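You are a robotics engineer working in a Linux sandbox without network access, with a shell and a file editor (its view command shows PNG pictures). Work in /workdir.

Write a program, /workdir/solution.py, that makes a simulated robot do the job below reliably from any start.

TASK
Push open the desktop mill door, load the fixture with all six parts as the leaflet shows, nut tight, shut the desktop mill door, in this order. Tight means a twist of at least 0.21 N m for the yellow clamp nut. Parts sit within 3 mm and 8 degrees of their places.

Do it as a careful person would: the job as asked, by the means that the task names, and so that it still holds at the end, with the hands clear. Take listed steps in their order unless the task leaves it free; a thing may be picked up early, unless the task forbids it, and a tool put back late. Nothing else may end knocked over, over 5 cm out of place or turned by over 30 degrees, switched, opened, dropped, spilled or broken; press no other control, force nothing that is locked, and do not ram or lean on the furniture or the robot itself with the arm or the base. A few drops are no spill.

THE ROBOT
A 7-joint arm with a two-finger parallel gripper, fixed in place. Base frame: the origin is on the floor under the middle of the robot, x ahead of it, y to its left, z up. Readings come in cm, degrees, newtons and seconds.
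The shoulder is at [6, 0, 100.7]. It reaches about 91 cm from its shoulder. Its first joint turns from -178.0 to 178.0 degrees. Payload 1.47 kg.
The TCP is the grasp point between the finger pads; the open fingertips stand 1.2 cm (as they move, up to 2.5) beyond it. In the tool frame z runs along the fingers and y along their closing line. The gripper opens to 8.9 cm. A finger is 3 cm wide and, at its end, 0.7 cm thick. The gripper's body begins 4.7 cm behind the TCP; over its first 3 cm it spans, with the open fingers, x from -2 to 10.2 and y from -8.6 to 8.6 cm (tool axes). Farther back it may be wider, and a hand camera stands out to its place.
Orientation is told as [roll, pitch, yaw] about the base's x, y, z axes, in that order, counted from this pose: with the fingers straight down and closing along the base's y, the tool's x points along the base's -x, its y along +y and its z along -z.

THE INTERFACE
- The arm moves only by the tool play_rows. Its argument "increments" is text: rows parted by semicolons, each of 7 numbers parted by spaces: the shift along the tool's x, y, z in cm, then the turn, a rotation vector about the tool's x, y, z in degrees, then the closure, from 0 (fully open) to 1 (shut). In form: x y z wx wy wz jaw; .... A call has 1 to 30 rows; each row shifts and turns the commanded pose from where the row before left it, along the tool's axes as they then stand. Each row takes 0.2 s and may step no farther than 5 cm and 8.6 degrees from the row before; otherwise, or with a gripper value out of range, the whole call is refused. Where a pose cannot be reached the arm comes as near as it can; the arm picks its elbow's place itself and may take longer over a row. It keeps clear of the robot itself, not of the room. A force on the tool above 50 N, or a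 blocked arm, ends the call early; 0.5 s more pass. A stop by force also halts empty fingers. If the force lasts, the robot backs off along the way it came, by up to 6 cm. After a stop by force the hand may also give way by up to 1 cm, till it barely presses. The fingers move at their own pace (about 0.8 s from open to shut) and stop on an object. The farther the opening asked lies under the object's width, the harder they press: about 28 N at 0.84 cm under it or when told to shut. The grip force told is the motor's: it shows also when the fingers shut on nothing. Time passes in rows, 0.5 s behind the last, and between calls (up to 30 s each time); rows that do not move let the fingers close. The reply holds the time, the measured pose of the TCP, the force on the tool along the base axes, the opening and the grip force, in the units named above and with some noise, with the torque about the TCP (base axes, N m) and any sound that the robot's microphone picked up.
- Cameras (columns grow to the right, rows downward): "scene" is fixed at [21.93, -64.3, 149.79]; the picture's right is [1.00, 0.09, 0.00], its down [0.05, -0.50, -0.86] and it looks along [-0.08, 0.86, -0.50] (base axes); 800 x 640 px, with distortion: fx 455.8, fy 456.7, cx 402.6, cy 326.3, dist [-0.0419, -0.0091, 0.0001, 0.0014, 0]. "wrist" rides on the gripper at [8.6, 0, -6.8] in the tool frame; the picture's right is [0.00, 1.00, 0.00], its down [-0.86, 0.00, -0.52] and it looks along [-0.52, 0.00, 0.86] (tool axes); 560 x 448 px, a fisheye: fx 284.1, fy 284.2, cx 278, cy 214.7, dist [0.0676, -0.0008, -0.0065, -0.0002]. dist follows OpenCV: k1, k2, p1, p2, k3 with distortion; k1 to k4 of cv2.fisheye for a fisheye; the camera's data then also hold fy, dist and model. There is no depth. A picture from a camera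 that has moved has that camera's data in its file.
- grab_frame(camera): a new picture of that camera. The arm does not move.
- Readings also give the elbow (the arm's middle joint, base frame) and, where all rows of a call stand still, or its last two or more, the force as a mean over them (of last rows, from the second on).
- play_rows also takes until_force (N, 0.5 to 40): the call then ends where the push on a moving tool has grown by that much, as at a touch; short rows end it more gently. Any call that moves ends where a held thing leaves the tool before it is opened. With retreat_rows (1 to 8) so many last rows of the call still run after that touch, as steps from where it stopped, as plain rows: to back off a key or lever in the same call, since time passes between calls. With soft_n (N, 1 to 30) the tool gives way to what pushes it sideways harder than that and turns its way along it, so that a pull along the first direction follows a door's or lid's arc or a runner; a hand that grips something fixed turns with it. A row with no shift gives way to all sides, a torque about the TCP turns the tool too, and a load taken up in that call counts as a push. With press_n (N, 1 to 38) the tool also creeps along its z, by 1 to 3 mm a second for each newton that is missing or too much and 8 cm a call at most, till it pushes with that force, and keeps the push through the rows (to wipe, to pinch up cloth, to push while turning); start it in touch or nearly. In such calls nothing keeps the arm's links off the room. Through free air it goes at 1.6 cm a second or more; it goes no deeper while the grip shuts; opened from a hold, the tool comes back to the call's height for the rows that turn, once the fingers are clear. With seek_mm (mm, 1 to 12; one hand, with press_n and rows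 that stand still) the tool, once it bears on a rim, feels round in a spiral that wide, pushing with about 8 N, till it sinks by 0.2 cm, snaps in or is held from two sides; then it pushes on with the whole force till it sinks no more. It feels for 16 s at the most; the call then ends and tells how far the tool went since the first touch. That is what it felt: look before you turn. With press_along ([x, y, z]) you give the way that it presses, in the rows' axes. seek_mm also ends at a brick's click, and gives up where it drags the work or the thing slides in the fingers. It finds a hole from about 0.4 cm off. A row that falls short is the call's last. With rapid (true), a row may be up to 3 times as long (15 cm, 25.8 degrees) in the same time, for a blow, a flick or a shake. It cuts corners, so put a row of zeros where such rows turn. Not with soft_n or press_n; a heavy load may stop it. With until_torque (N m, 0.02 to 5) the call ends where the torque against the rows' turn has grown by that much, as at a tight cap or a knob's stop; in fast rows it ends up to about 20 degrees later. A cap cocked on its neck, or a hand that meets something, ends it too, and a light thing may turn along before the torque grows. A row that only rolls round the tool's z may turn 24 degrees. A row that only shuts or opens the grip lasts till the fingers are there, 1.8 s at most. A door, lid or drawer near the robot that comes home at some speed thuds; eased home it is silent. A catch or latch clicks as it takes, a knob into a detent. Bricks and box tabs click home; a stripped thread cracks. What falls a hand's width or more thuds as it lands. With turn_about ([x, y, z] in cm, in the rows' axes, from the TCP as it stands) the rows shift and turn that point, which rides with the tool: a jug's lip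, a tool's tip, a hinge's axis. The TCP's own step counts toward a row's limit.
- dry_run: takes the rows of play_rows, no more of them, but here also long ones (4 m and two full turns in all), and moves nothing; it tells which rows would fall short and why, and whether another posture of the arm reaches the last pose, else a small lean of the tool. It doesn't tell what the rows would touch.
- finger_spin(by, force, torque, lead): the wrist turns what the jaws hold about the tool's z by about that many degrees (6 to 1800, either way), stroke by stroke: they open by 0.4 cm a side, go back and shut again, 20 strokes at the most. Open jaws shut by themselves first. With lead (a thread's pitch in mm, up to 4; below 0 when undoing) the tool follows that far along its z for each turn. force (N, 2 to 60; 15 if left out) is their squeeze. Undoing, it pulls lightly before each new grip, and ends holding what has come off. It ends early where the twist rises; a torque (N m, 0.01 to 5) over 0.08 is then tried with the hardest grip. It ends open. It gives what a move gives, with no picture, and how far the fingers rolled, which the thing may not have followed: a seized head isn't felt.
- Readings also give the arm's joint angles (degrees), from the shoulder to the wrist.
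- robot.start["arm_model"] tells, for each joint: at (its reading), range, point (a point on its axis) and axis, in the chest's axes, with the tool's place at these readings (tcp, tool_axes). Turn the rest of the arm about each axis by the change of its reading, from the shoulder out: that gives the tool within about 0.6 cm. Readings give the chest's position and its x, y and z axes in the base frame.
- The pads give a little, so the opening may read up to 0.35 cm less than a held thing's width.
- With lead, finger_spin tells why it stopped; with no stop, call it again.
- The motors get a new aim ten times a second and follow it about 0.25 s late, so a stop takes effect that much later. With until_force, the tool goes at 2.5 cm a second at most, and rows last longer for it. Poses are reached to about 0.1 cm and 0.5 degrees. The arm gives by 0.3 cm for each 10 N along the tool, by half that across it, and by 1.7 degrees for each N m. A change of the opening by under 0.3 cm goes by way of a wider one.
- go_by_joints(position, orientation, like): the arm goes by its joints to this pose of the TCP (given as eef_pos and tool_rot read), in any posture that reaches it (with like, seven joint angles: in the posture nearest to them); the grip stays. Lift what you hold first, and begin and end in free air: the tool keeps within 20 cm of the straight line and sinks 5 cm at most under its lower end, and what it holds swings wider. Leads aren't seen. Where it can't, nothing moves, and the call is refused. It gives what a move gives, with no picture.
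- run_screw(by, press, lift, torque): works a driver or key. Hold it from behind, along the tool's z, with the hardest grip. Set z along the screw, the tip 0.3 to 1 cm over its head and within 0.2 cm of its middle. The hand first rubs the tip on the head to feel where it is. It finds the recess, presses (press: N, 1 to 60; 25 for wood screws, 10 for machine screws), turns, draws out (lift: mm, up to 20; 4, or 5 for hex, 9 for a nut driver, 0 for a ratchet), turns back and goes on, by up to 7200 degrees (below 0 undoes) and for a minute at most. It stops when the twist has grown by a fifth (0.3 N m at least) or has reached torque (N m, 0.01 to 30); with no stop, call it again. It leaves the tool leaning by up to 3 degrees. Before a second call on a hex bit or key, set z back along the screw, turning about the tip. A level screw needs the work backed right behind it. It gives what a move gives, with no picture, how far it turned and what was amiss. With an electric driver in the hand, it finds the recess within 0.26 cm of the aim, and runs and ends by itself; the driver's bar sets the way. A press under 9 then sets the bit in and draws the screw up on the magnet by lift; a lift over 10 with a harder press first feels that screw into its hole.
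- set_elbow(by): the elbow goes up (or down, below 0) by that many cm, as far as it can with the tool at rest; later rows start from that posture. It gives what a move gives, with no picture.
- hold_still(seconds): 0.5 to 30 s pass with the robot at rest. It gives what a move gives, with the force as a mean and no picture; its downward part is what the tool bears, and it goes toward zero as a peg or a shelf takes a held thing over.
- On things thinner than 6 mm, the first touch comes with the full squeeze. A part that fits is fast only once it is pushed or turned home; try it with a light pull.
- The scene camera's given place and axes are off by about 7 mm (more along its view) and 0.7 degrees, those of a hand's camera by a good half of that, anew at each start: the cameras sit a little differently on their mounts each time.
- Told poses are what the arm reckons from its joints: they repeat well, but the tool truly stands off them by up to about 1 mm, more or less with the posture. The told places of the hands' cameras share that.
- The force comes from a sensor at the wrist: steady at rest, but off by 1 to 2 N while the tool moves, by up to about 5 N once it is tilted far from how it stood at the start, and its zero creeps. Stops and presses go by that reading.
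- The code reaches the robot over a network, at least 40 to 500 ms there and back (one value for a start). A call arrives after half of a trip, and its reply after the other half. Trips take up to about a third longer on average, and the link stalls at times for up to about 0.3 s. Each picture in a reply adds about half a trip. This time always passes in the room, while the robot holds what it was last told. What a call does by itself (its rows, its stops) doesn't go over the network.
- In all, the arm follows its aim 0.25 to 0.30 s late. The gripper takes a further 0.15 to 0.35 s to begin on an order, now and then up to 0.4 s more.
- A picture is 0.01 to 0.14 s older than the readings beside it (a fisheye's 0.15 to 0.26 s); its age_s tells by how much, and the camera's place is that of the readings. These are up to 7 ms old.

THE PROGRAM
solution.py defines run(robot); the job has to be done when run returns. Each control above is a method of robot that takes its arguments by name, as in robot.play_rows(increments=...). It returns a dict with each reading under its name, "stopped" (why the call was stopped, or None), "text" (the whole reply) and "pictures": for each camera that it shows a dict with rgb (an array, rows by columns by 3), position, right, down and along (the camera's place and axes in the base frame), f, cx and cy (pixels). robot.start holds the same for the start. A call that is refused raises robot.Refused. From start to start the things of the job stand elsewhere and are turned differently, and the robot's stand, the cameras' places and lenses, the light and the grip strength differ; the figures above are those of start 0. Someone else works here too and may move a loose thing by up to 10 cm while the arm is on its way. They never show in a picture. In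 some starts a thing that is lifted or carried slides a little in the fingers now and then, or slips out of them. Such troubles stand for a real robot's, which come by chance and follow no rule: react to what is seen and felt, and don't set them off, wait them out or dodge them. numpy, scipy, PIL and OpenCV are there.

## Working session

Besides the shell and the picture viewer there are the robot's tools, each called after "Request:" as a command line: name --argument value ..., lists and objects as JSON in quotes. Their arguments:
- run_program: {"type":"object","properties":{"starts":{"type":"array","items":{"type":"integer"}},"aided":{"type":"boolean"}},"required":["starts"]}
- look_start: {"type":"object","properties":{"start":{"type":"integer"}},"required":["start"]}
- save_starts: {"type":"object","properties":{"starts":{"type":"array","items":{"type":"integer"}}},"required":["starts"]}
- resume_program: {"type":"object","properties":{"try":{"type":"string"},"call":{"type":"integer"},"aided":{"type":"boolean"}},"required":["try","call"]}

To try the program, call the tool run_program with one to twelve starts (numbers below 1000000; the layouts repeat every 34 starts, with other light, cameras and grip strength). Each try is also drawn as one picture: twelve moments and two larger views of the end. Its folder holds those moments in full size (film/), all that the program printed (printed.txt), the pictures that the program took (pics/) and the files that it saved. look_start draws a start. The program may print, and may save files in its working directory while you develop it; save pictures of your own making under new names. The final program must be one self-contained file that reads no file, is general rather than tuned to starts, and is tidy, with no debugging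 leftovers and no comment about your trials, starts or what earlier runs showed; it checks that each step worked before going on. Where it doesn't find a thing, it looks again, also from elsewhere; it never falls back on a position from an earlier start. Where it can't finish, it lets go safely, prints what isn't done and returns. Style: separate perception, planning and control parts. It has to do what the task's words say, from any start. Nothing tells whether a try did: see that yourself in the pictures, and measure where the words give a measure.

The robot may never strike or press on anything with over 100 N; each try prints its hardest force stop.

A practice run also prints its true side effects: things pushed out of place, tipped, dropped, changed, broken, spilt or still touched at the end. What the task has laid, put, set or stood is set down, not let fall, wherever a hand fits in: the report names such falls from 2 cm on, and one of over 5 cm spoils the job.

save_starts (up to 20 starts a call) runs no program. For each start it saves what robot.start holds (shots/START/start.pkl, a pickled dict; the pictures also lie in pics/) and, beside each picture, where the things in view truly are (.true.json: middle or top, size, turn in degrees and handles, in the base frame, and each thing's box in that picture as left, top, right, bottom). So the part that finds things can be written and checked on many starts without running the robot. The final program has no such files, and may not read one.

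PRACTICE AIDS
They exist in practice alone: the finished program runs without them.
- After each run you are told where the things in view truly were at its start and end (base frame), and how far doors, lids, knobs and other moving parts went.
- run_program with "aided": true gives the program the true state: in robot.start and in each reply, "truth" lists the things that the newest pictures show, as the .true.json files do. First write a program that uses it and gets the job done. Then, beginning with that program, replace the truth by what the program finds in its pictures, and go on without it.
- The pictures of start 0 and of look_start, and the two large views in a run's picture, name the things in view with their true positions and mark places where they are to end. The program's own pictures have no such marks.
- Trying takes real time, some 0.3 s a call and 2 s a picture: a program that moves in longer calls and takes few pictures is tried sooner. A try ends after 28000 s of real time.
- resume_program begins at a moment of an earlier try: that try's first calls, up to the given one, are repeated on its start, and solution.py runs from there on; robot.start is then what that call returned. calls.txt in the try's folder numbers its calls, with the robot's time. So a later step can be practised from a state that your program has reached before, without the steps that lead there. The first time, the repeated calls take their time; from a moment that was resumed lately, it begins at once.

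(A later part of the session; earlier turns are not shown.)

```bash
cd /workdir; cat dev/src/3_planning.py dev/src/4_control.py
```

```text
# ======================================================================================
# Planning: from poses to grasps and routes
# ======================================================================================

Place = namedtuple("Place", "pose entry slack")
Plan = namedtuple("Plan", "part grasp width place cost")
Held = namedtuple("Held", "kind grip width")
Setting = namedtuple("Setting", "pose rise cost")
Leg = namedtuple("Leg", "poses near")

HOVER = 5.0  # the hand comes straight down from this height
GRASP_PLAY, RELEASE_PLAY = 1.2, 0.5  # by how much the fingers stand wider than the part
CAGE_OPENING = 4.6
FINGER_MARGIN, BODY_MARGIN, NEAR = 0.1, 0.5, 1.0
ROW_SHIFT, ROW_TURN = 2.5, 7.0
STEEPEST_LEAN = 63.0


def box_gaps(poses, moving, fixed, far=2.5):
    """For each pose and each box that moves with it, the gap to the nearest fixed box (separating axes)."""
    own = poses[:, None] @ np.array([box.pose for box in moving])
    own_half = np.array([box.half for box in moving])
    gaps = np.full(own.shape[:2], far)
    for box in fixed:
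        i, j = np.nonzero(box_distance(own[..., :3, 3], box) - length(own_half) < gaps)
        if len(i):
            local = inverse(box.pose) @ own[i, j]
            sides = local[:, :3, :3].transpose(0, 2, 1)
            crossed = unit(np.cross(sides[:, :, None], np.eye(3)).reshape(-1, 9, 3) + 1e-9)
            axes = np.concatenate([np.broadcast_to(np.eye(3), sides.shape), sides, crossed], 1)
            apart = (np.abs(axes @ local[:, :3, 3:]) - np.abs(axes @ local[:, :3, :3]) @ own_half[j, :, None])[..., 0]
            gaps[i, j] = np.minimum(gaps[i, j], (apart - np.abs(axes) @ box.half).max(1))
    return gaps


class Kinematics:
    """The arm's reach. A station is a tool pose as x, y, z, unwound yaw and lean about x and y."""

    EASY = np.array([(-160, 160), (-95, 100), (-80, 80), (50, 168), (-100, 100), (25, 140), (-145, 145)])
    SPARE = np.array([12, 15, 40, 10, 30, 14, 24])

    def __init__(self, start):
        model = start["arm_model"]
        chest = make_pose(start["chest position"], np.transpose(start["chest axes"]))
        self.angles = np.array(model["at"])
        self.points = apply(chest, model["point"])
        self.axes = unit(np.array(model["axis"]) @ chest[:3, :3].T)
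        self.tool = chest @ make_pose(model["tcp"], np.transpose(model["tool_axes"]))
        self.shoulder = self.points[1]

    def stations(self, poses, roll=0.0):
        """The yaw is unwound so that the last joint stands within half a turn of roll."""
        ahead = poses[..., :3, 2]
        lean = unit(np.cross(ahead, UP)) * angle_between(ahead, -UP)[..., None]
        middle = heading(poses[..., :3, 3] - self.shoulder) - 180 - roll
        yaw = middle + wrap(heading(-(turn(-lean) @ poses[..., :3, :3])[..., 0]) - middle)
        return np.concatenate([poses[..., :3, 3], yaw[..., None], lean[..., :2]], -1)

    @staticmethod
    def poses(stations):
        lean = turn(stations[:, 4:] @ np.eye(2, 3))
        return make_pose(stations[:, :3], lean @ turn(stations[:, 3:4] * UP) @ FINGERS_DOWN)

    def forward(self, angles):
        """The tool's poses, and the points and axes of the joints."""
        frames, points, axes = np.tile(np.eye(4), (len(angles), 1, 1)), [], []
        for point, axis, change in zip(self.points, self.axes, (angles - self.angles).T):
            points.append(frames[:, :3] @ np.r_[point, 1])
            axes.append(frames[:, :3, :3] @ axis)
            rotation = turn(change[:, None] * axis)
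            frames = frames @ make_pose(point - rotation @ point, rotation)
        return frames @ self.tool, np.stack(points, 1), np.stack(axes, 1)

    def usual_posture(self, stations):
        """Rough joint angles for the stations, with the elbow up and the wrist bent down."""
        bearing = heading(stations[:, :3] - self.shoulder)
        angles = np.tile([0.0, 15, 0, 110, 0, 55, 0], (len(stations), 1))
        angles[:, 0], angles[:, 6] = bearing, bearing - 180 - stations[:, 3]
        return angles

    def solve(self, stations):
        """In the usual posture: the strain (1 at the limit of reach or of a joint) and the joints' points."""
        goals, angles = self.poses(stations), self.usual_posture(stations)
        upright = np.array([0, 0, 4e-4, 0, 1e-4, 0, 0])
        for _ in range(14):
            tools, points, axes = self.forward(angles)
            miss = np.c_[goals[:, :3, 3] - tools[:, :3, 3],
                         0.4 * turn_vector(goals[:, :3, :3] @ tools[:, :3, :3].transpose(0, 2, 1))]
            slopes = np.concatenate([np.radians(np.cross(axes, tools[:, None, :3, 3] - points)), 0.4 * axes], 2)
            step = np.linalg.solve(slopes @ slopes.transpose(0, 2, 1) + np.diag(upright / 8 + 2e-4),
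                                   slopes @ miss[..., None] - (upright / 8 * angles)[..., None])[..., 0]
            angles += step / np.maximum(1, np.abs(step).max(1, keepdims=True) / 20)
        beyond = np.maximum(self.EASY[:, 0] - angles, angles - self.EASY[:, 1]) / self.SPARE
        return np.maximum(beyond.max(1), 0) + 2 * np.maximum(length(miss) - 0.3, 0), points


def grasp_choices(part):
    """Tool poses whose pads get a good hold of the part, with their costs, for each width of the part."""
    kind, rotation = part.kind, part.pose[:3, :3]
    if kind.round:
        closings = {2 * kind.half[0]: ring(1, 0, 24)}
        touch = np.linspace(-0.95, 0.95, 20)[:, None] * UP * kind.half
        offsets, least_hold = (0, -0.5, 0.5, -1.0, 1.0), 0.4
    else:
        closings = {2 * half: np.array([axis, -axis]) for half, axis in zip(kind.half, np.eye(3))}
        touch = np.array(list(itertools.product(np.linspace(-0.9, 0.9, 10), repeat=3))) * kind.half
        offsets, least_hold = (0, -0.5, 0.5, -1.3, 1.3, -2.2, 2.2), 0.12
    for width, directions in closings.items():
        tip, poses, costs = fingertip(width), [], []
        for closing in directions @ rotation.T:
            if abs(closing[2]) > 0.55:
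                continue
            side = unit(np.cross(UP, closing))
            down = np.cross(side, closing)
            underside = (kind.body @ rotation.T @ down).max()
            lifts = {kind.finger_lift: 0.0, 0.22: 0.3} if kind.lean(part.pose) < 45 else {0.22: 0.0, 1.2: 0.0}
            for pitch in (0, -10, 10, -20, 20, -30, 30, -45, 45, -60, 60):
                axes = np.c_[side, closing, down] @ turn((0, pitch, 0))
                for offset, (lift, extra) in itertools.product(offsets, lifts.items()):
                    depth = min(underside, 3.7 - underside) - lift - FINGER_HALF_WIDTH * abs(axes[:, 0] @ down)
                    poses.append(make_pose(part.position + offset * side + depth * down - tip * axes[:, 2], axes))
                    costs.append(extra + 0.7 * abs(offset) + 6 * max(width + GRASP_PLAY - FULL_OPENING, 0))
        if poses:
            poses = np.array(poses)
            local = (inverse(poses) @ part.pose)[:, :3] @ np.c_[touch, np.ones(len(touch))].T
            hold = ((np.abs(local[:, 0]) < FINGER_HALF_WIDTH) & (local[:, 2] < tip)).mean(1)
            good = hold >= least_hold
            yield width, poses[good], (np.array(costs) + 2 * least_hold / np.maximum(hold, 0.01))[good]


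def grasp_opening(width):
    return min(width + GRASP_PLAY, FULL_OPENING)


class Planner:
    def __init__(self, kinematics, scene):
        self.kinematics, self.scene = kinematics, scene
        self.failures = []  # tool poses at which something went wrong; they are shunned

    # ---- What a pose costs

    def slack(self, poses, opening, obstacles, held=None):
        """By how much the hand and what it holds stay clear, beyond their margins."""
        boxes = finger_boxes(opening) + body_boxes(opening)
        margins = [FINGER_MARGIN if box.pose[2, 3] > -4.5 else BODY_MARGIN for box in boxes]
        if held:
            boxes += placed(held.grip, held.kind.boxes)
            margins += [FINGER_MARGIN] * len(held.kind.boxes)
        return (box_gaps(poses, boxes, obstacles) - margins).min(1)

    def strain(self, stations):
        """Zero where the arm is at ease; over 1 where it is out of reach or its links come near the mill."""
        strain, joints = self.kinematics.solve(stations)
        ahead = self.kinematics.poses(stations)[:, :3, 2]
        balls = [(joints[:, 3] + share * (joints[:, 5] - joints[:, 3]), 7.0) for share in (0, 0.3, 0.6, 0.8)]
        balls += [(joints[:, 5], 6.0)] + [(stations[:, :3] - back * ahead, 4.6) for back in (20, 25)]
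        centres, radii = np.array([ball[0] for ball in balls]), np.array([[ball[1]] for ball in balls])
        solids = self.scene.walls() + placed(self.scene.mill, [TABLE])
        gap = np.min([(box_distance(centres, box) - radii).min(0) for box in solids], 0)
        return np.maximum(strain, (3.0 - gap) / 2.2)

    def shunned(self, poses):
        """How many of the failures lie near each pose."""
        return sum((length(poses[:, :3, 3] - bad[:3, 3]) < 2.5)
                   & (np.einsum("nij,ij->n", poses[:, :3, :3], bad[:3, :3]) > 2.9) for bad in self.failures)

    def rate(self, poses, opening, obstacles, heights=(0.0, HOVER / 2, HOVER), roomy=0.6):
        """The cost of coming straight down to each pose; infinite where that can't be done."""
        lean = angle_between(poses[:, :3, 2], -UP)
        costs = np.where(lean < STEEPEST_LEAN, lean / 20 + (lean / 30) ** 2, np.inf)
        for height in heights:
            live = np.isfinite(costs)
            slack = self.slack(shifted(poses[live], height * UP), opening, obstacles)
            costs[live] += np.where(slack < 0, np.inf, np.maximum(1 - slack / roomy, 0))
        for height in {heights[0], heights[-1]}:
            live = np.isfinite(costs)
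            if live.any():
                ends = shifted(poses[live], height * UP)
                strain = self.strain(self.kinematics.stations(ends))
                costs[live] += np.where(strain > 1, np.inf, 1.5 * strain) + 4 * self.shunned(ends)
        return costs

    def turning(self, poses, yaw):
        """A small cost for the wrist's turn from an unwound yaw."""
        return np.abs(self.kinematics.stations(poses)[:, 3] - yaw) / 200

    def wrist_yaw(self, point, yaw):
        """The unwound yaw of a hand at this point that is turned by yaw against the mill."""
        return self.kinematics.stations(make_pose(point, turn(UP * (self.scene.yaw + yaw)) @ FINGERS_DOWN))[3]

    # ---- Free air, looking, and the door

    def high_pose(self, pose):
        """A pose of the same bearing and yaw, high over everything and leaning a little outward."""
        station = self.kinematics.stations(pose[None])
        outward = unit((pose[:3, 3] - self.kinematics.shoulder) * (1, 1, 0))
        station[0, :3] = self.kinematics.shoulder * (1, 1, 0) + 42 * outward + (TABLE_HEIGHT + 43) * UP
        station[0, 4:] = 20 * np.cross(outward, UP)[:2]
        return self.kinematics.poses(station)[0]

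    def look_pose(self, target, distance, yaw, camera):
        """A tool pose whose camera has the target in the part of its picture that the fingers leave free."""
        tilt = np.cross(unit((target - self.kinematics.shoulder) * (1, 1, 0)), UP)
        rotations = np.array([turn(tilt * lean) @ turn(UP * (self.scene.yaw + spin)) @ FINGERS_DOWN
                              for lean in (0, -15, 15, 30, 45) for spin in range(0, 360, 15)])
        sights = rotations @ (-0.33, 0, 0.94)
        for away in (distance, distance + 8, distance + 16):
            eyes = target - away * sights
            poses = make_pose(eyes - rotations @ camera, rotations)
            costs = self.rate(poses, FULL_OPENING, self.scene.obstacles(), (-1.5, 0.0), roomy=1.5)
            costs += 4 * self.turning(poses, self.wrist_yaw(target, yaw))
            costs += 20 * hidden(target, eyes, self.scene.walls())
            if np.isfinite(costs.min()):
                return poses[costs.argmin()]
        raise Trouble("no place to look from")

    def cage_pose(self, slide):
        """A tool pose with the door's handle loosely between the fingers, that can follow it to slide."""
        scene = self.scene
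        rotations = np.array([scene.mill[:3, :3] @ turn(UP * yaw) @ turn((roll, 0, 0)) @ turn((0, -pitch, 0))
                              @ turn(UP * flip) @ FINGERS_DOWN
                              for yaw in (0, -15, 15, 30) for roll in (0, 12, 24) for pitch in (0, 15, 30, 45)
                              for flip in (0, 180)])
        knob = scene.point(*HANDLE + (0, scene.door, HANDLE_HALF_LENGTH - 1.0))
        poses = make_pose(knob - rotations[:, :, 2] * (fingertip(CAGE_OPENING) - 1.5), rotations)
        way = scene.mill[:3, 1] * (slide - scene.door + np.sign(slide - scene.door) * CAGE_OPENING / 2)
        costs = self.rate(poses, CAGE_OPENING, scene.obstacles()) + 2 * np.abs(poses[:, :3, 1] @ scene.mill[:3, 0])
        beside = placed(scene.mill, MILL_BODY + [DOOR])
        for share in (0.5, 1.0):
            costs += self.rate(shifted(poses, share * way), CAGE_OPENING, beside)
        if not np.isfinite(costs.min()):
            raise Trouble("the door's handle is out of reach")
        return poses[costs.argmin()]

    # ---- Grasping and setting down

    def settings(self, kind, grips, width, place, obstacles):
        """For each grip, the best tool pose that has the part at the place, and how far short of it to let go."""
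        poses = (place.pose @ kind.symmetries() @ inverse(grips)[:, None]).reshape(-1, 4, 4)
        costs, rises = np.full(len(poses), np.inf), np.zeros(len(poses))
        for rise in np.arange(0, place.slack + 0.01, 0.2):
            left = np.nonzero(np.isinf(costs))[0]
            costs[left] = self.rate(shifted(poses[left], rise * UP), width + RELEASE_PLAY, obstacles) + 4 * rise
            rises[left] = rise
        costs += self.turning(poses, self.wrist_yaw(place.pose[:3, 3], -15))
        best = costs.reshape(len(grips), -1).argmin(1) + np.arange(len(grips)) * (len(poses) // len(grips))
        return [Setting(poses[i], rises[i], costs[i]) for i in best]

    def setting(self, held, place):
        setting = self.settings(held.kind, held.grip[None], held.width, place, self.scene.obstacles())[0]
        return setting if np.isfinite(setting.cost) else None

    def grasps(self, part, obstacles):
        """The grasps that can be done, as (width, poses, costs) with the cheapest first."""
        groups = []
        for width, poses, costs in grasp_choices(part):
            costs = costs + self.rate(poses, grasp_opening(width), obstacles)
            costs += self.turning(poses, self.wrist_yaw(self.scene.point(0, 0, 0), -15))
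            order = np.argsort(costs)[:np.isfinite(costs).sum()]
            groups.append((width, poses[order], costs[order]))
        return groups

    def pair(self, part, grasps, place, obstacles):
        """The cheapest of the grasps with which the part can be set on the place, or None."""
        best = None
        for width, poses, costs in grasps:
            for first in range(0, len(poses), 16):
                if best and costs[first] > best.cost - 2:
                    break
                batch = poses[first:first + 16]
                settings = self.settings(part.kind, inverse(batch) @ part.pose, width, place, obstacles)
                totals = costs[first:first + 16] + [setting.cost for setting in settings]
                if totals.min() < (best.cost if best else np.inf):
                    best = Plan(part, batch[totals.argmin()], width, place, totals.min())
        return best

    def transfer(self, part, place):
        obstacles = self.scene.obstacles(without=part)
        return self.pair(part, self.grasps(part, obstacles), place, obstacles)

    def free_places(self, kind, rest, obstacles):
        """Places on the table with room round them, for a part in this resting rotation."""
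        spots = apply(self.scene.mill, list(itertools.product(range(-14, 8, 3), range(-48, -29, 3), [0])))
        room = np.min([box_distance(spots + UP, box) for box in obstacles if box.half[0] < TABLE.half[0]], 0)
        reach = length((spots - self.kinematics.shoulder)[:, :2])
        for spot in spots[np.argsort(np.abs(reach - 46) / 8 - np.minimum(room, 9))[:3]]:
            for yaw in [0] if kind.round and abs(rest[2, 2]) > 0.5 else range(0, 360 if kind.round else 180, 45):
                pose = make_pose(spot + UP * kind.depth(rest), turn(UP * (self.scene.yaw + yaw)) @ rest)
                yield Place(pose, 0.0, 0.25)

    def relay(self, part, place):
        """A plan that sets the part down where, or more nearly the way up that, it can be grasped for the place."""
        kind, obstacles = part.kind, self.scene.obstacles(without=part)
        grasps, nearer = self.grasps(part, obstacles), None
        for rest in kind.rests():
            for between in self.free_places(kind, rest, obstacles):
                plan = self.pair(part, grasps, between, obstacles)
                if plan:
                    moved = Part(kind, between.pose)
                    if place is None or self.pair(moved, self.grasps(moved, obstacles), place, obstacles):
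                        return plan
                    nearer = nearer or plan
        return nearer

    def spin_pose(self, nut):
        """An upright tool pose round the nut, with the wrist free to roll both ways."""
        centre = nut.position + UP * (fingertip(2 * NUT.half[0]) - NUT.half[2] + 0.1)
        return make_pose(centre, turn(UP * (heading(centre - self.kinematics.shoulder) - 150)) @ FINGERS_DOWN)

    # ---- Routes

    def waypoints(self, start, goal):
        """Stations between two stations: round the front of the side wall and over it."""
        scene = self.scene
        spots = [end[:3] + shift for end in (start, goal) for shift in (0 * UP, 5 * UP)]
        for end in (start, goal):
            x, y, z = scene.local(end[:3])
            spots += [scene.point(x, y, 29), scene.point(x, y, 39), scene.point(x, -33 if y < -17 else -2, z)]
        spots += [scene.point(*spot) for spot in (
            (-20, -27, 10), (-20, -9, 10), (-20, -27, 15), (-20, -8, 15), (-9, -2, 15),
            (-6, -34, 10), (-6, -33, 29), (-6, -3, 29), (-14, -18, 39))]
        bearing = heading(scene.point(-20, -18, 0) - self.kinematics.shoulder)
        yaws = [start[3], goal[3]] + [bearing - (bearing - scene.yaw - yaw) % 360 for yaw in (0, -30, -90, 90)]
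        postures = [start[3:], goal[3:]] + [(yaw, 0, 0) for yaw in yaws]
        return np.array([np.r_[spot, posture] for spot in spots for posture in postures])

    def stretch(self, a, b, spare_room, leaving):
        """The straight way between two stations: its legs and its extra cost, infinite if it is barred."""
        rows = int(max(length(b[:3] - a[:3]) / ROW_SHIFT, (abs(b[3] - a[3]) + length(b[4:] - a[4:])) / ROW_TURN)) + 1
        stations = np.linspace(a, b, 3 * rows + 1)
        poses = self.kinematics.poses(stations)
        slack, spare = spare_room(poses)
        if spare.min() < (min(spare[0], 0) if leaving else 0) - 0.05:
            return [], np.inf
        strain = self.strain(stations[::3])
        if strain.max() > (max(strain[0], 1) if leaving else 1) + 0.1:
            return [], np.inf
        near = ndimage.minimum_filter1d(slack, 7, mode="nearest")[2::3] < NEAR
        legs = [Leg([poses[3 * row + 3] for row in run], close)
                for close, run in itertools.groupby(range(rows), key=lambda row: near[row])]
        shunned = np.max(self.shunned(poses[len(poses) // 2 if leaving else 0:]))
        return legs, 2 * near.sum() + 2 * (strain ** 2).sum() + 60 * shunned

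    def search_route(self, start, goal, opening, held, room):
        """The cheapest way through the waypoints, or None. Away from its ends it keeps this much room."""
        obstacles = self.scene.obstacles()

        def spare_room(poses):
            slack = self.slack(poses, opening, obstacles, held)
            away = np.minimum(length(poses[:, :3, 3] - start[:3]), length(poses[:, :3, 3] - goal[:3]))
            return slack, slack - room * np.clip(away / 10 - 0.2, 0, 1)

        nodes = self.waypoints(start, goal)
        free = (spare_room(self.kinematics.poses(nodes))[1] > 0) & (self.strain(nodes) < 1.1)
        nodes = np.vstack([start, goal, nodes[free]])
        steps = nodes[:, None] - nodes
        heights = np.maximum((nodes[:, None, 2] + nodes[:, 2]) / 2 - TABLE_HEIGHT - 12, 0)
        costs = length(steps[..., :3]) * (1 + heights / 8 * bool(held)) + 0.1 * length(steps[..., 3:]) + 4
        costs[np.array([hidden(node[:3], nodes[:, :3], self.scene.walls()) for node in nodes])] = np.inf
        legs, untried = {}, np.ones(costs.shape, bool)
        while len(legs) < 1200:
            doubt = 1 + untried * (0.2 + len(legs) / 300)
            totals, before = dijkstra(costs * doubt, indices=0, return_predecessors=True)
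            if np.isinf(totals[1]):
                break
            path = [1]
            while path[0] != 0:
                path.insert(0, before[path[0]])
            edges = list(zip(path, path[1:]))
            if not any(untried[edge] for edge in edges):
                return [leg for edge in edges for leg in legs[edge]]
            for a, b in (edge for edge in edges if untried[edge]):
                legs[a, b], extra = self.stretch(nodes[a], nodes[b], spare_room, leaving=a == 0)
                costs[a, b], untried[a, b] = costs[a, b] + extra, False
        return None

    def route(self, start, roll, goal, opening, held=None):
        """The legs of a free way for the tool. A held part is kept low where there is room for that."""
        start, goal = self.kinematics.stations(start, roll), self.kinematics.stations(goal)
        for room in (NEAR, 0.3):
            legs = self.search_route(start, goal, opening, held, room)
            if legs:
                return legs
        raise Trouble("no free way for the hand")


# ======================================================================================
# Control: from poses to the robot's calls
# ======================================================================================

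MOST_ROWS = 30
CREEP = 0.15  # cm a row where a touch is expected


class Arm:
    """Every move returns why it was stopped, or None."""

    def __init__(self, robot):
        self.robot, self.reading = robot, robot.start
        self.jaw = max(1 - self.opening / FULL_OPENING, 0.0)
        self.mount = inverse(self.pose) @ told_camera(self.picture("wrist"))

    @property
    def pose(self):
        rotation = Rotation.from_euler("xyz", self.reading["tool_rot"], degrees=True).as_matrix()
        return make_pose(self.reading["eef_pos"], rotation @ FINGERS_DOWN)

    @property
    def opening(self):
        return self.reading["opening"]

    @property
    def joints(self):
        return self.reading["joint angles"]

    @property
    def tangled(self):
        """Whether the shoulder or the wrist has flipped over, so that the planned routes may not be followed."""
        return abs(self.joints[2]) > 110 or abs(self.joints[4]) > 135 or self.joints[5] < -20

    def picture(self, camera):
        return self.robot.grab_frame(camera=camera)["pictures"][camera]

    def look(self):
        self.rest()
        return View(self.picture("wrist"), self.pose @ self.mount, self.pose, self.opening)

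    def calibrate(self):
        """Finds how the hand camera sits on its mount, from the fingers at several openings."""
        views = []
        for opening in (3.0, 6.0, FULL_OPENING):
            self.open(opening)
            self.rest()
            views.append(View(self.picture("wrist"), self.mount, np.eye(4), self.opening))
        fit = fit_fingers(views)
        if fit.quality < 0.6:
            raise Trouble("the fingers are not seen clearly")
        self.mount = inverse(fit.pose) @ self.mount

    def rest(self):
        self.reading = self.robot.hold_still(seconds=0.5)

    def play(self, rows, **options):
        text = "; ".join(" ".join(f"{value:.4f}" for value in (*row, self.jaw)) for row in rows)
        self.reading = self.robot.play_rows(increments=text, **options)
        return self.reading["stopped"]

    def follow(self, poses, **options):
        for first in range(0, len(poses), MOST_ROWS):
            chain = np.array([self.pose, *poses[first:first + MOST_ROWS]])
            steps = inverse(chain[:-1]) @ chain[1:]
            stopped = self.play(np.c_[steps[:, :3, 3], turn_vector(steps[:, :3, :3])], **options)
            if stopped:
                return stopped
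            distance, angle = pose_gap(self.pose, chain[-1])
            if distance > 1.2 or angle > 3:
                return "the arm fell short"
        return None

    def move(self, goal, guard, step=0.5):
        """In a straight line, till the force grows by guard."""
        start = self.pose
        shift, twist = goal[:3, 3] - start[:3, 3], turn_vector(goal[:3, :3] @ start[:3, :3].T)
        count = int(max(length(shift) / step, length(twist) / ROW_TURN)) + 1
        shares = np.arange(1, count + 1)[:, None] / count
        return self.follow(make_pose(start[:3, 3] + shares * shift, turn(shares * twist) @ start[:3, :3]),
                           until_force=guard)

    def shift(self, by, guard, step=0.5):
        return self.move(shifted(self.pose, by), guard, step)

    def seek(self, force, width):
        """Presses down and feels round for the hole, so many mm wide."""
        return self.play(np.zeros((8, 6)), press_n=force, seek_mm=width, press_along=(-self.pose[2, :3]).tolist())

    def change_posture(self, angles):
        self.reading = self.robot.go_by_joints(position=self.reading["eef_pos"], orientation=self.reading["tool_rot"],
                                               like=angles.tolist())
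        return self.reading["stopped"]

    def open(self, opening):
        jaw = max(1 - opening / FULL_OPENING, 0.0)
        if abs(jaw - self.jaw) * FULL_OPENING > 0.3:
            self.jaw = jaw
            self.play(np.zeros((1, 6)))

    def squeeze(self):
        self.open(0.0)

    def spin(self, by, torque, lead):
        self.reading = self.robot.finger_spin(by=by, torque=torque, lead=lead)
        self.jaw = 1 - self.opening / FULL_OPENING
        return self.reading["stopped"]

    def wrench(self, by, torque):
        """Rolls slowly about the tool's z, till the twist grows by torque."""
        return self.play(np.tile((0, 0, 0, 0, 0, by / MOST_ROWS), (MOST_ROWS, 1)), until_torque=torque)

    def keep_elbow_up(self):
        swing = np.sin(np.radians(self.joints[2])) * np.sin(np.radians(self.joints[1]))
        if abs(swing) > 0.25:
            self.reading = self.robot.set_elbow(by=12)
```

```bash
cd /workdir; cat dev/src/5_job.py
```

```text
# ======================================================================================
# The job
# ======================================================================================

TIGHTENING_TORQUE, PROOF_TORQUE = 0.3, 0.25  # N m; tight is 0.21
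THREAD_LEAD = 1.25  # mm
TOUCH, PUSH, GUARD = 6.0, 10.0, 12.0  # N
SEATED_PLAY = 0.27  # a part that is felt higher than this over its place stands on a rim
NUDGES = [(x, y, 0) for y in (0, -0.2, 0.2) for x in (0, -0.22, 0.22, -0.44, 0.44)]
MOST_TROUBLES, MOST_STEPS = 24, 90

# Where to look for parts, in the mill's frame: the target, the distance and the hand's yaw.
LOOKOUTS = (((-5, -31, 0), 36, 0), ((2, -40, 0), 34, -45), ((-19, -14, 0), 30, -20), ((2, -1, 4), 30, -20),
            ((0, -25, 0), 26, 90), ((0, -8, 4), 26, -90), ((-17, 10, 0), 34, -20), ((-8, -56, 0), 36, -60),
            ((14, -27, 0), 34, 30))


class Job:
    def __init__(self, robot):
        self.arm, self.scene = Arm(robot), Scene()
        self.planner = Planner(Kinematics(robot.start), self.scene)
        self.held = None
        self.last_seen = None  # where a part was that has since been missed
        self.survey_turns = itertools.cycle((0, 35, -35))
        self.measured = self.surveyed = self.fixture_measured = self.tight = self.checked = False

    def next_step(self):
        """What is to be done now, by what is known; None when all is done."""
        scene = self.scene
        if scene.mill is None:
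            return self.find_mill
        if self.arm.tangled and not (self.checked and scene.door == 0):
            return self.untangle
        if not self.measured:
            return self.measure_workplace
        if self.checked:
            return self.shut_door if scene.door > 0 else None
        if scene.door < DOOR_TRAVEL:
            return self.open_door
        if not self.fixture_measured:
            return self.measure_fixture
        if not self.surveyed and not self.held:
            return self.survey
        if NUT_SEAT in scene.seated and any(seat.kind is not PIN for seat in scene.empty_seats()):
            return self.take_nut_off
        if scene.empty_seats():
            return self.load_part
        return self.check_fixture if self.tight else self.tighten

    def undone(self):
        parts = [f"{seat.name} in its place" for seat in self.scene.empty_seats()]
        return parts + ([] if self.tight else ["nut tight"]) + ["door shut after loading"]

    # ---- Getting about

    def travel(self, goal, opening=None):
        arm = self.arm
        if opening:
            arm.open(min(opening, arm.opening))
        for leg in self.planner.route(arm.pose, arm.joints[6], goal, arm.opening, self.held):
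            start = arm.pose
            stopped = arm.follow(leg.poses, **({"until_force": GUARD} if leg.near else {}))
            self.check_hold()
            if stopped:
                self.planner.failures += [arm.pose, goal]
                way = [start, *leg.poses]
                reached = int(np.argmin([np.dot(pose_gap(arm.pose, pose), (1, 0.3)) for pose in way]))
                arm.move(way[max(reached - 3, 0)], 2 * GUARD)
                raise Trouble(f"stopped on the way: {stopped}")
            arm.keep_elbow_up()
        if opening:
            arm.open(opening)

    def untangle(self):
        """Goes up into free air and brings the arm back to its usual posture."""
        arm, kinematics = self.arm, self.planner.kinematics
        high = self.planner.high_pose(arm.pose)
        if not arm.shift(UP * max(TABLE_HEIGHT + 27 - arm.pose[2, 3], 0), GUARD, 1.0):
            arm.move(high, GUARD, 1.0)
        if pose_gap(arm.pose, high)[0] > 4:
            self.travel(high)
        stopped = arm.change_posture(kinematics.usual_posture(kinematics.stations(arm.pose[None]))[0])
        self.check_hold()
        if stopped or arm.tangled:
            raise Trouble("the arm is not back in its usual posture")

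    def descend(self, pose):
        if self.arm.move(pose, TOUCH, 0.35) and pose_gap(self.arm.pose, pose)[0] > 0.25:
            self.planner.failures.append(pose)
            self.arm.move(shifted(pose, HOVER * UP), 2 * GUARD)
            self.surveyed = False
            raise Trouble("the fingers met something on their way down")

    def rise(self):
        stopped = self.arm.shift(HOVER * UP, 2 * GUARD)
        self.check_hold()
        if stopped and self.held:
            self.planner.failures.append(self.arm.pose)
            self.arm.shift(-HOVER * UP, TOUCH, CREEP)
            self.release()
            self.miss(self.arm.pose[:3, 3], "the part could not be lifted")

    def look_at(self, target, distance, yaw):
        pose = self.planner.look_pose(self.scene.point(*target), distance, yaw, self.arm.mount[:3, 3])
        self.travel(pose, FULL_OPENING)
        return self.arm.look()

    def look_round(self, target, distance, yaws):
        """Views of a target, until two of them are from well apart."""
        views = []
        for yaw in yaws:
            views.append(self.look_at(target, distance, yaw))
            if pose_gap(views[0].tool, views[-1].tool)[1] > 40:
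                break
        return views

    # ---- Finding things

    def find_mill(self):
        arm, kinematics = self.arm, self.planner.kinematics
        for swing in (0, -35, 70, -105):
            if swing:
                station = kinematics.stations(arm.pose, arm.joints[6])
                arm.shift(UP * (TABLE_HEIGHT + 42 - station[2]), GUARD)
                pivot = make_pose(kinematics.shoulder)
                arm.follow(pivot @ make_pose(rotation=turn(np.linspace(0, swing, 60)[1:, None] * UP))
                           @ inverse(pivot) @ arm.pose, until_force=GUARD)
            fit = search_mill([View(arm.picture("scene")), arm.look()])
            if fit.quality > 0.28:
                self.scene.mill = fit.pose
                return
        raise Trouble("the mill is not seen")

    def measure_workplace(self):
        scene, arm = self.scene, self.arm
        target, distance, yaw = LOOKOUTS[0]
        self.travel(self.planner.look_pose(scene.point(*target), distance + 5, yaw, arm.mount[:3, 3]))
        self.planner.failures.append(arm.pose)
        arm.calibrate()
        views = [arm.look(), self.look_at(*LOOKOUTS[1]), self.look_at(*LOOKOUTS[2])]
        fit = fit_mill(views, scene)
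        if fit.quality < 0.35:
            scene.mill = None
            raise Trouble("the mill's outline is not seen clearly")
        scene.mill = fit.pose
        scene.leaflet = search_leaflet(views[:2], scene)
        if scene.leaflet is None:
            scene.leaflet = search_leaflet([self.look_at((20, -44, 6), 38, 0)], scene)
        self.planner.failures.clear()
        self.measured = True
        self.surveyed = self.take_stock(views) and all(part.kind.lean(part.pose) < 1 for part in scene.loose)

    def measure_fixture(self):
        views = self.look_round((4, 0, PLATE_TOP), 16, (0, -70, 70))
        clear = [view for view in views if fit_fixture([view], self.scene.mill).quality > 0.65]
        fit = fit_fixture(clear, self.scene.mill)
        if fit.quality < 0.45:
            self.planner.failures += [view.tool for view in views]
            raise Trouble("the fixture's holes are not seen clearly")
        self.scene.mill, self.fixture_measured = fit.pose, True

    def survey(self):
        """Looks from one place after another till all parts are accounted for, and closer at any that has tipped."""
        scene, lookouts = self.scene, list(LOOKOUTS)
        views, aside = [], next(self.survey_turns)
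        if self.last_seen is not None:
            lookouts.sort(key=lambda lookout: length((lookout[0] - scene.local(self.last_seen))[:2]) > 14)
            if length(scene.local(self.last_seen)[:2]) < 12:
                for seat in scene.empty_seats()[:1]:  # the part may have fallen into its seat
                    scene.fill(seat)
                views = self.inspect_seats()
        for target, distance, yaw in lookouts:
            views.append(self.look_at(target, distance, yaw + aside))
            if len(views) > 1 and self.take_stock(views):
                break
        for part in [part for part in scene.loose if part.kind.lean(part.pose) > 1]:
            views = self.look_round(scene.local(part.position), 20, aside + np.array([0, -70, 70])) + views
            self.take_stock(views)
        self.surveyed, self.last_seen = True, None

    def take_stock(self, views):
        """Notes where the loose parts lie; tells whether there is one for each empty seat."""
        self.scene.loose = find_parts(views, self.scene)
        found, wanted = [part.kind for part in self.scene.loose], [seat.kind for seat in self.scene.empty_seats()]
        return all(found.count(kind) >= wanted.count(kind) for kind in KINDS)

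    def seen_seated(self, seat, views):
        scene, part = self.scene, self.scene.seated[seat]
        others = [box for other in scene.seated.values() if other is not part for box in other.boxes()]
        fit = fit_seated(views, seat.kind, part.pose, others + scene.walls() + placed(scene.mill, [STUD]))
        seen = fit.quality > 0.6 and scene.sits_in(seat, fit.pose)
        if seen and seat.kind is NUT:
            part.pose = fit.pose
        return seen

    def inspect_seats(self):
        """Looks at the fixture from close by. A seat whose part isn't seen in it, from any side, counts as empty."""
        doubtful, views = list(self.scene.seated), []
        for yaws in ((-100, -30, 60), (10, -65, 80)):
            if doubtful:
                views = self.look_round((1, 0, PLATE_TOP), 20, yaws)
                doubtful = [seat for seat in doubtful if not self.seen_seated(seat, views)]
        for seat in doubtful:
            del self.scene.seated[seat]
        return views

    # ---- The door

    def open_door(self):
        self.slide_door(DOOR_TRAVEL)

    def shut_door(self):
        self.slide_door(0.0)

    def slide_door(self, goal):
        """Pushes the door by its handle, with the side of a finger, and eases it against its stop."""
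        arm, scene = self.arm, self.scene
        cage = self.planner.cage_pose(goal)
        self.travel(shifted(cage, HOVER * UP), CAGE_OPENING)
        self.descend(cage)
        end = shifted(cage, scene.mill[:3, 1] * (goal - scene.door))
        onward = scene.mill[:3, 1] * (1 if goal else -1)
        stopped = arm.move(end, 2 * GUARD, 1.2) or arm.move(shifted(end, onward * CAGE_OPENING * 0.7), GUARD, CREEP)
        arm.shift(-1.2 * onward, 3 * GUARD)
        scene.door = np.clip(scene.door + (arm.pose - cage)[:3, 3] @ scene.mill[:3, 1], 1, DOOR_TRAVEL - 1)
        self.rise()
        views = [self.look_at(HANDLE + (-3, scene.door, 0), 22, 0)]
        seen = measure_door(views, scene)
        if seen is None:
            seen = measure_door(views + [self.look_at(HANDLE + (-3, DOOR_TRAVEL / 2, 0), 32, 0)], scene)
        if seen is None or not stopped or abs(seen - goal) > 0.8:
            scene.door = scene.door if seen is None else np.clip(seen, 0.1, DOOR_TRAVEL - 0.1)
            raise Trouble("the door is not at its stop")
        scene.door = goal

    # ---- The parts

    def load_part(self):
        """Brings the next part to its seat, by way of a free place on the table where it must."""
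        scene, seat = self.scene, self.scene.empty_seats()[0]
        place = Place(scene.seat_pose(seat), seat.entry, seat.slack)
        if seat.kind is BLANK and BAR_SEAT in scene.seated:
            scene.loose.append(scene.seated.pop(BAR_SEAT))
        if not self.held:
            plan = self.choose(seat, place)
            if not self.pick(plan):
                return
            if plan.place is not place:
                self.set_aside(plan.place)
                return
        if self.held.kind is not seat.kind or not self.insert(place):
            self.set_aside()
            raise Trouble(f"the {seat.name} could not be put in")
        scene.fill(seat)
        self.release()
        if seat.kind is BLANK or not self.seen_seated(seat, [self.arm.look()]):
            self.inspect_seats()  # it takes two views to tell a blank on its pocket's rim
        if seat not in scene.seated:
            self.miss(place.pose[:3, 3], f"the {seat.name} is not seen in its place")

    def choose(self, seat, place):
        """The best plan for the seat. Parts that lie astray on the fixture are taken first, from the top."""
        scene, planner = self.scene, self.planner
        astray = [part for part in scene.loose if box_distance(scene.local(part.position) * (1, 1, 0), PLATE) < 2]
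        parts = (sorted(astray, key=lambda part: part.position[2])[-1:]
                 or [part for part in scene.loose if part.kind is seat.kind])
        plans = [planner.transfer(part, place) for part in parts if part.kind is seat.kind]
        if not any(plans):
            plans = [planner.relay(part, place if part.kind is seat.kind else None) for part in parts]
        if not any(plans):
            self.miss(None, f"no {seat.kind.name} is found that can be grasped")
        return min(filter(None, plans), key=lambda plan: plan.cost)

    def miss(self, position, reason):
        self.held, self.surveyed, self.last_seen = None, False, position
        raise Trouble(reason)

    def check_hold(self):
        if self.held and not -0.5 < self.arm.opening - self.held.width < 0.25:
            self.arm.open(self.arm.opening + RELEASE_PLAY)
            self.miss(self.arm.pose[:3, 3], f"the {self.held.kind.name} has left the fingers")

    def pick(self, plan):
        """Looks at the part from close by and lifts it; False if it has to be planned anew."""
        arm, part, opening = self.arm, plan.part, grasp_opening(plan.width)
        self.travel(shifted(plan.grasp, HOVER * UP), opening)
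        fit = track_part(arm.look(), part, self.scene)
        if fit.quality < 0.6:
            self.planner.failures.append(plan.grasp)
            self.miss(part.position, f"the {part.kind.name} is not where it was")
        change, part.pose = fit.pose @ inverse(part.pose), fit.pose
        grasp = change @ plan.grasp
        obstacles = self.scene.obstacles(without=part)
        if pose_gap(grasp, plan.grasp)[0] > 0.6 or np.isinf(self.planner.rate(grasp[None], opening, obstacles)[0]):
            return False
        arm.move(shifted(grasp, 0.7 * HOVER * UP), TOUCH)
        self.descend(grasp)
        arm.squeeze()
        if not -0.4 < arm.opening - plan.width < 0.2:
            self.planner.failures.append(grasp)
            arm.open(max(opening, arm.opening + RELEASE_PLAY))
            self.rise()
            self.miss(part.position, f"the fingers did not get the {part.kind.name}")
        grip = inverse(arm.pose) @ part.pose
        grip[:3, :3], grip[1, 3] = (inverse(grasp) @ part.pose)[:3, :3], 0.0
        self.held = Held(part.kind, grip, plan.width)
        self.scene.loose.remove(part)
        self.rise()
        return True

    def line_up(self, place):
        """Carries the part over the place and sees how it sits in the fingers; the setting, or None."""
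        for _ in range(3):
            setting = self.planner.setting(self.held, place)
            if not setting:
                return None
            self.travel(shifted(setting.pose, (setting.rise + HOVER) * UP))
            fit = fit_held(self.arm.look(), self.held.kind, self.held.grip)
            self.check_hold()
            shift, angle = pose_gap(fit.pose, self.held.grip)
            if fit.quality > 0.5 and (shift > 0.18 or angle > 2):
                self.held = self.held._replace(grip=fit.pose)
            before, setting = setting, self.planner.setting(self.held, place)
            if not setting or pose_gap(setting.pose, before.pose)[1] < 20:
                return setting
        return None

    def lower(self, pose, place, guard):
        """Feels its way down to the pose; tells how far over it the hand has stopped."""
        self.arm.move(shifted(pose, (place.entry + 0.6) * UP), TOUCH)
        self.arm.move(shifted(pose, -0.5 * UP), guard, CREEP)
        self.check_hold()
        return self.arm.pose[2, 3] - pose[2, 3]

    def insert(self, place):
        """Lowers the held part into its seat; False if it doesn't go down."""
        for spiral in (3.5, 6.0):
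            setting = self.line_up(place)
            if not setting:
                return False
            play = setting.rise + SEATED_PLAY
            if self.held.kind is BLANK:  # rubbed on the rim it would tip in the fingers, so it is only tapped on it
                for nudge in NUDGES @ self.scene.mill[:3, :3].T:
                    if self.lower(shifted(setting.pose, nudge), place, TOUCH) < play:
                        break
            elif self.lower(setting.pose, place, TOUCH) > play:
                self.arm.seek(PUSH, spiral)
                self.check_hold()
            if self.arm.pose[2, 3] - setting.pose[2, 3] < play:
                return True
            self.rise()
        self.planner.failures.append(setting.pose)
        return False

    def release(self):
        width, self.held = self.held.width, None
        self.arm.open(width + RELEASE_PLAY)
        self.rise()

    def set_aside(self, first_choice=None):
        """Sets the held part down on the table."""
        kind, obstacles = self.held.kind, self.scene.obstacles()
        others = (place for rest in kind.rests() for place in self.planner.free_places(kind, rest, obstacles))
        for place in itertools.chain([first_choice] if first_choice else [], others):
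            setting = self.line_up(place)
            if not setting:
                continue
            excess = self.lower(setting.pose, place, TOUCH / 2) - setting.rise
            if excess > 0.6:
                self.surveyed = False
            if excess < 1.8:
                self.scene.loose.append(Part(kind, place.pose))
                self.release()
                return
            self.rise()
        raise Trouble(f"no place to set the {kind.name} down")

    # ---- The nut

    def reach_nut(self):
        """Brings the open fingers round the nut on its stud; tells how they would hold it."""
        nut, width = self.scene.seated[NUT_SEAT], 2 * NUT.half[0]
        grasp = self.planner.spin_pose(nut)
        self.travel(shifted(grasp, HOVER * UP), grasp_opening(width))
        self.descend(grasp)
        return Held(NUT, inverse(grasp) @ nut.pose, width)

    def tighten(self):
        """Runs the nut down till the twist rises, then feels with a slow turn that it bears the twist asked."""
        arm, nut, hold = self.arm, self.scene.seated[NUT_SEAT], self.reach_nut()
        if any(arm.spin(1800, TIGHTENING_TORQUE, THREAD_LEAD) for _ in range(4)):
            arm.squeeze()
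            self.tight = "torque" in (arm.wrench(6, PROOF_TORQUE) or "")
            arm.open(grasp_opening(hold.width))
        nut.pose = self.scene.mill @ make_pose(UP * NUT_HOME)
        self.rise()
        if not self.tight:
            self.miss(nut.position, "the nut is not tight")

    def take_nut_off(self):
        """Undoes the nut, so that a part under it can be put right."""
        arm, hold = self.arm, self.reach_nut()
        self.tight = False
        any(arm.spin(-1800, 3 * TIGHTENING_TORQUE, -THREAD_LEAD) for _ in range(4))
        if arm.opening > hold.width + 0.25:
            self.rise()
            self.miss(arm.pose[:3, 3], "the nut did not come off")
        arm.squeeze()
        self.held = hold
        del self.scene.seated[NUT_SEAT]
        self.rise()
        self.set_aside()

    def check_fixture(self):
        scene = self.scene
        self.inspect_seats()
        if scene.empty_seats() or scene.local(scene.seated[NUT_SEAT].position)[2] > NUT_HOME + 0.3:
            self.tight = False
            self.miss(scene.point(0, 0, 0), "the fixture is not as the leaflet shows")
        self.checked = True

    def let_go(self):
        """Leaves the hand empty and clear of everything."""
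        try:
            if self.held:
                self.set_aside()
            if self.measured:
                self.look_at(*LOOKOUTS[0])
        except Trouble:
            if self.held:
                self.arm.shift(UP * (TABLE_HEIGHT - self.arm.pose[2, 3]), TOUCH, 0.35)
                self.release()


def run(robot):
    job, troubles = Job(robot), 0
    for _ in range(MOST_STEPS):
        step = job.next_step()
        if step is None:
            print("Done: the fixture is loaded, the nut is tight and the door is shut.")
            return
        try:
            step()
        except (Trouble, robot.Refused) as trouble:
            print(f"Trouble: {trouble}")
            troubles += 1
            if troubles > MOST_TROUBLES:
                break
    job.let_go()
    print("Not done: " + ", ".join(job.undone()))
```

```bash
cd /workdir/dev; cat wrap.py; cat t12.py; cat summ.py; cat replay.py; cat collect.py; cat drop.py; ls ..; ls ../runs 2>/dev/null | tail -15
```

```text
# ---------------- development wrapper
import pickle as _pk, sys as _sys, time as _time, traceback as _tb
np.set_printoptions(precision=2, suppress=True, linewidth=200)
_run = run
import builtins as _b, io as _io
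_OUT = _io.StringIO()
def print(*a, **k):
    _b.print(*a, file=_OUT)
    if str(a[0]).startswith(('Trouble', 'Done', 'Not done', 'END')): _b.print(_RR[-1].n, *[str(x)[:110] for x in a])
_JOB = []
_init = Job.__init__
def _i(self, robot): _JOB.append(self); _init(self, robot)
Job.__init__ = _i
def _loc(p):
    j = _JOB[-1] if _JOB else None
    return j.scene.local(p) if j and hasattr(j, 'scene') and j.scene.mill is not None else np.array(p)
class _R:
    def __init__(s, r): s.r = r; s.start = r.start; s.Refused = r.Refused; s.log = [('start', {}, dict(r.start))]; s.n = 0; s.truth = None
    def __getattr__(s, name):
        def call(**k):
            d = getattr(s.r, name)(**k); s.n += 1; s.log.append((name, k, dict(d)))
            f = _sys._getframe(1); names = []
            while f and f.f_code.co_name != 'run': names.append(f.f_code.co_name); f = f.f_back
            tag = '/'.join(n for n in names[::-1] if n not in ('play', 'follow', 'load_part', 'w'))
            if name == 'grab_frame':
                s.truth = d.get('truth'); print(s.n, 'PIC', tag)
            elif name != 'hold_still':
                extra = {a: d[a] for a in ('the tool went since the first touch', 'fingers rolled', 'strokes') if a in d}
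                print(s.n, f"t{d['time_s']:.0f}", tag, _loc(d['eef_pos']), 'F', d['force'], 'Tz', d['wrist_torque'][2], 'o', d['opening'], 'j', np.round(d['joint angles']).astype(int).tolist(), extra or '', ('STOP ' + d['stopped'][:110]) if d['stopped'] else '')
            return d
        return call
_RR = []
def _true(pose):
    T = _RR[-1].truth if _RR else None
    if not T: return ''
    t = min(T, key=lambda t: length(pose[:3, 3] - t['centre']))
    return f"| est-true {pose[:3, 3] - t['centre']} {t['name']} tilt {t.get('tilt')}"
def _spy(name, show):
    f = globals()[name]
    def w(*a, **k):
        r = f(*a, **k); print('   >', name, show(r, *a)); return r
    globals()[name] = w
def _d(a, b): return f"{a[:3, 3] - b[:3, 3]} {turn_vector(a[:3, :3] @ b[:3, :3].T).round(1)}"
_spy('fit_fingers', lambda r, *a: f"q{r.quality:.2f} {_d(r.pose, np.eye(4))}")
_spy('search_mill', lambda r, *a: f"q{r.quality:.2f} {_d(r.pose, np.eye(4))}")
_spy('fit_mill', lambda r, *a: f"q{r.quality:.2f} {_d(r.pose, np.eye(4))}")
_spy('fit_fixture', lambda r, v, m: f"q{r.quality:.2f} {_d(r.pose, np.eye(4))} d {_d(r.pose, m)}")
_spy('search_leaflet', lambda r, v, sc: None if r is None else f"{sc.local(r[:3, 3])} {heading(r[:3, 0]) - sc.yaw:.0f}")
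_spy('measure_door', lambda r, *a: r and round(r, 2))
_spy('find_parts', lambda r, *a: '; '.join(f"{p.kind.name.split()[-1]} {_loc(p.position).round(1)} {p.kind.lean(p.pose):.0f}" for p in r))
_spy('track_part', lambda r, v, p, *a: f"{p.kind.name} q{r.quality:.2f} {_d(r.pose, p.pose)} {_true(r.pose)}")
_spy('fit_held', lambda r, v, k, g: f"q{r.quality:.2f} grip {g[:3, 3]} d {_d(r.pose, g)} {_true(v.tool @ r.pose)}")
_spy('fit_seated', lambda r, v, k, p, *a: f"{k.name} q{r.quality:.2f} n{r.views} {_d(r.pose, p)} {_true(p)}")
def run(robot):
    r = _R(robot); _RR.append(r); t = _time.time(); c = _time.process_time()
    try: _run(r)
    except Exception: _tb.print_exc(file=_sys.stdout)
    finally:
        print(f'END calls {r.n} real {_time.time() - t:.0f}s cpu {_time.process_time() - c:.0f}s')
        if type(robot).__name__ != 'Fake': _pk.dump(r.log, open('log.pkl', 'wb')); open('log.txt', 'w').write(_OUT.getvalue())
MOST_TROUBLES = 8
from collect import *
import sol as S,glob
from sol import *
np.set_printoptions(precision=2,suppress=True,linewidth=200)
for d in sorted(sum((glob.glob(f'/workdir/runs/{p}*') for p in sys.argv[1:]),[])):
    r=d.split('/')[-1]
    with contextlib.redirect_stdout(io.StringIO()):D=load(r,('fit_held',))
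    for n,i,(v,kind,grip) in D:
        f=fit_held(v,kind,grip);P=v.tool@f.pose;t=true_of(v,kind,P)
        if t is None:continue
        sl=v.tool[:3,:3].T@(t[0]-(v.tool@grip)[:3,3]);err=v.tool[:3,:3].T@(P[:3,3]-t[0])
        if length(sl)>.25 or length(err)>.2 or abs(kind.lean(P)-t[1]['tilt'])>2:print(r,i,kind.name,'true slide',sl,'down',-v.tool[2,:3],'q%.2f'%f.quality,'err',err,'lean %.1f'%kind.lean(P),t[1]['tilt'])
import sys,pickle,glob,re,numpy as np,collections
for d in sorted(glob.glob(f'/workdir/runs/{sys.argv[1]}*'),key=lambda d:int(d.split('start')[-1])):
    T=open(d+'/log.txt').read().split('\n')
    stops=collections.Counter(l.split()[2] for l in T if 'STOP' in l)
    exp={'open_door/slide_door/move','shut_door/slide_door/move','put/move','tighten/spin','tighten/<genexpr>/spin','tighten/wrench','set_aside/put/move'}
    F=[np.array(re.search(r'F \[(.*?)\]',l).group(1).split(','),float) for l in T if ' F [' in l]
    q=lambda n:min([float(re.search(r' q([\d.]+)',l).group(1)) for l in T if '> '+n in l and ' n0 ' not in l] or [9])
    gap=max(np.linalg.norm(np.array(re.search(r'\[(.*?)\]',l).group(1).split(),float)) for l in T if '> fit_seated' in l)
    print(d.split('/')[-1],'maxF %.0f'%max(map(np.linalg.norm,F)),'seeks',sum('seek' in l for l in T),'asides',sum('set_aside/put/release/open' in l for l in T),'q',[q(n) for n in('fit_fingers','search_mill','fit_mill','fit_fixture','track_part','fit_held','fit_seated')],'gap %.2f'%gap,{k:v for k,v in stops.items() if k not in exp})
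import sys,pickle;sys.path.insert(0,'/workdir/dev')
class Done(BaseException):pass
class Fake:
    class Refused(Exception):pass
    def __init__(s,run,upto=10**9):
        s.L=pickle.load(open(f'/workdir/runs/{run}/log.pkl','rb'));s.start=s.L[0][2];s.i=0;s.upto=upto
    def __getattr__(s,name):
        def call(**k):
            s.i+=1
            if s.i>s.upto or s.i>=len(s.L):raise Done()
            if s.L[s.i][0]!=name:print('DIVERGED',s.i,name,s.L[s.i][0]);raise Done()
            return s.L[s.i][2]
        return call
def replay(run,upto,quiet=True):
    import importlib.util,io,contextlib
    sp=importlib.util.spec_from_file_location('old',f'/workdir/runs/{run}/solution.py');m=importlib.util.module_from_spec(sp);sp.loader.exec_module(m);r=Fake(run,upto)
    with contextlib.redirect_stdout(io.StringIO() if quiet else sys.stdout):
        try:m.run(r)
        except Done:pass
    print('replayed to',r.i-1);return m,m._JOB[-1],r.L
# collect.py run... : replays runs and stores every perception call's arguments, with the truth beside it
import sys,pickle,importlib.util,io,contextlib,copy,os,numpy as np
from replay import Fake,Done
NAMES=('fit_mill','fit_fixture','find_parts','track_part','fit_held','fit_seated','search_mill','search_leaflet','measure_door','fit_fingers')
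def collect(run):
    sp=importlib.util.spec_from_file_location('old',f'/workdir/runs/{run}/solution.py');m=importlib.util.module_from_spec(sp);sp.loader.exec_module(m);r=Fake(run)
    vi=m.View.__init__
    def init(s,picture,*a,**k):vi(s,picture,*a,**k);s.index=r.i;s.cam='scene' if picture.get('model')!='fisheye' else 'wrist'
    m.View.__init__=init
    def enc(a):
        if isinstance(a,m.View):return ('View',a.index,a.cam,a.camera.copy(),a.tool,a.opening)
        if isinstance(a,m.Kind):return ('Kind',a.name)
        if isinstance(a,m.Part):return ('Part',a.kind.name,a.pose.copy())
        if isinstance(a,m.Box):return ('Box',a.pose,a.half)
        if isinstance(a,m.Scene):return ('Scene',a.mill,a.leaflet,a.door,[enc(p) for p in a.loose],{s.name:enc(p) for s,p in a.seated.items()})
        if isinstance(a,list):return [enc(x) for x in a]
        return copy.copy(a)
    out=[]
    def spy(n):
        f=getattr(m,n)
        def w(*a):out.append((n,r.i,[enc(x) for x in a]));return f(*a)
        setattr(m,n,w)
    for n in NAMES:spy(n)
    with contextlib.redirect_stdout(io.StringIO()):
        try:m.run(r)
        except Done:pass
    pickle.dump(out,open(f'/workdir/runs/{run}/fits.pkl','wb'));print(run,len(out),r.i,len(r.L))
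def load(run,names=NAMES):
    import sol as S
    if not os.path.exists(f'/workdir/runs/{run}/fits.pkl'):collect(run)
    L=pickle.load(open(f'/workdir/runs/{run}/log.pkl','rb'));K={k.name:k for k in S.KINDS};cache={}
    def dec(a):
        if isinstance(a,list):return [dec(x) for x in a]
        if not isinstance(a,tuple):return a
        if a[0]=='View':
            key=(a[1],a[3].tobytes())
            if key not in cache:
                v=S.View(L[a[1]][2]['pictures'][a[2]],*a[3:]);v.index=a[1];v.truth=L[a[1]][2].get('truth');v.rgb=L[a[1]][2]['pictures'][a[2]]['rgb'];cache[key]=v
            return cache[key]
        if a[0]=='Kind':return K[a[1]]
        if a[0]=='Part':return S.Part(K[a[1]],a[2])
        if a[0]=='Box':return S.Box(a[1],a[2])
        if a[0]=='Scene':
            s=S.Scene();s.mill,s.leaflet,s.door=a[1:4];s.loose=dec(a[4]);s.seated={x:dec(a[5][x.name]) for x in S.SEATS if x.name in a[5]};return s
        return a
    res=[]
    for n,i,a in pickle.load(open(f'/workdir/runs/{run}/fits.pkl','rb')):
        if n in names:
            a=dec(a)
            if n=='track_part':a[2].loose=[p if np.abs(p.pose-a[1].pose).max()>1e-9 else a[1] for p in a[2].loose]
            res.append((n,i,a))
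    return res
def true_of(view,kind,pose):
    T=[t for t in view.truth or [] if t['name'].endswith(kind.name)]
    if not T:return None
    t=min(T,key=lambda t:np.linalg.norm(pose[:3,3]-t['centre']))
    return np.array(t['centre'])+pose[:3,2]*{'stop pin':.6,'clamp nut':.3}.get(kind.name,0),t
if __name__=='__main__':
    for r in sys.argv[1:]:collect(r)
# ---------------- practice only: drops parts on purpose, to try the recovery
_line_up = Job.line_up; _dropped = set(); _rng = []
def _lu(self, place):
    if not _rng: _rng.append(np.random.default_rng(int(self.arm.robot.start['pictures']['wrist']['rgb'].sum())))
    rng, seat = _rng[0], self.scene.empty_seats()[0]
    if seat not in _dropped:
        _dropped.add(seat); s = self.planner.setting(self.held, place)
        if s and rng.random() < 0.6:
            arm = self.arm
            poses = [p for l in self.planner.route(arm.pose, arm.joints[6], shifted(s.pose, (s.rise + HOVER) * UP), arm.opening, self.held) for p in l.poses]
            n = int(rng.uniform(0.3, 1.0) * len(poses)) + 1
            arm.follow(poses[:n]); print('Trouble DROP', seat.name, self.scene.local(arm.pose[:3, 3]).round(1))
            arm.open(arm.opening + 0.6); arm.rest(); arm.squeeze(); self.check_hold()
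    return _line_up(self, place)
Job.line_up = _lu
MOST_TROUBLES = 12
dev
pics
runs
shots
solution.py
start0
015_start71
015_start76
016_start71
017_start101
017_start105
017_start65
017_start66
017_start82
017_start84
017_start85
017_start86
017_start87
017_start96
017_start97
017_start98
```

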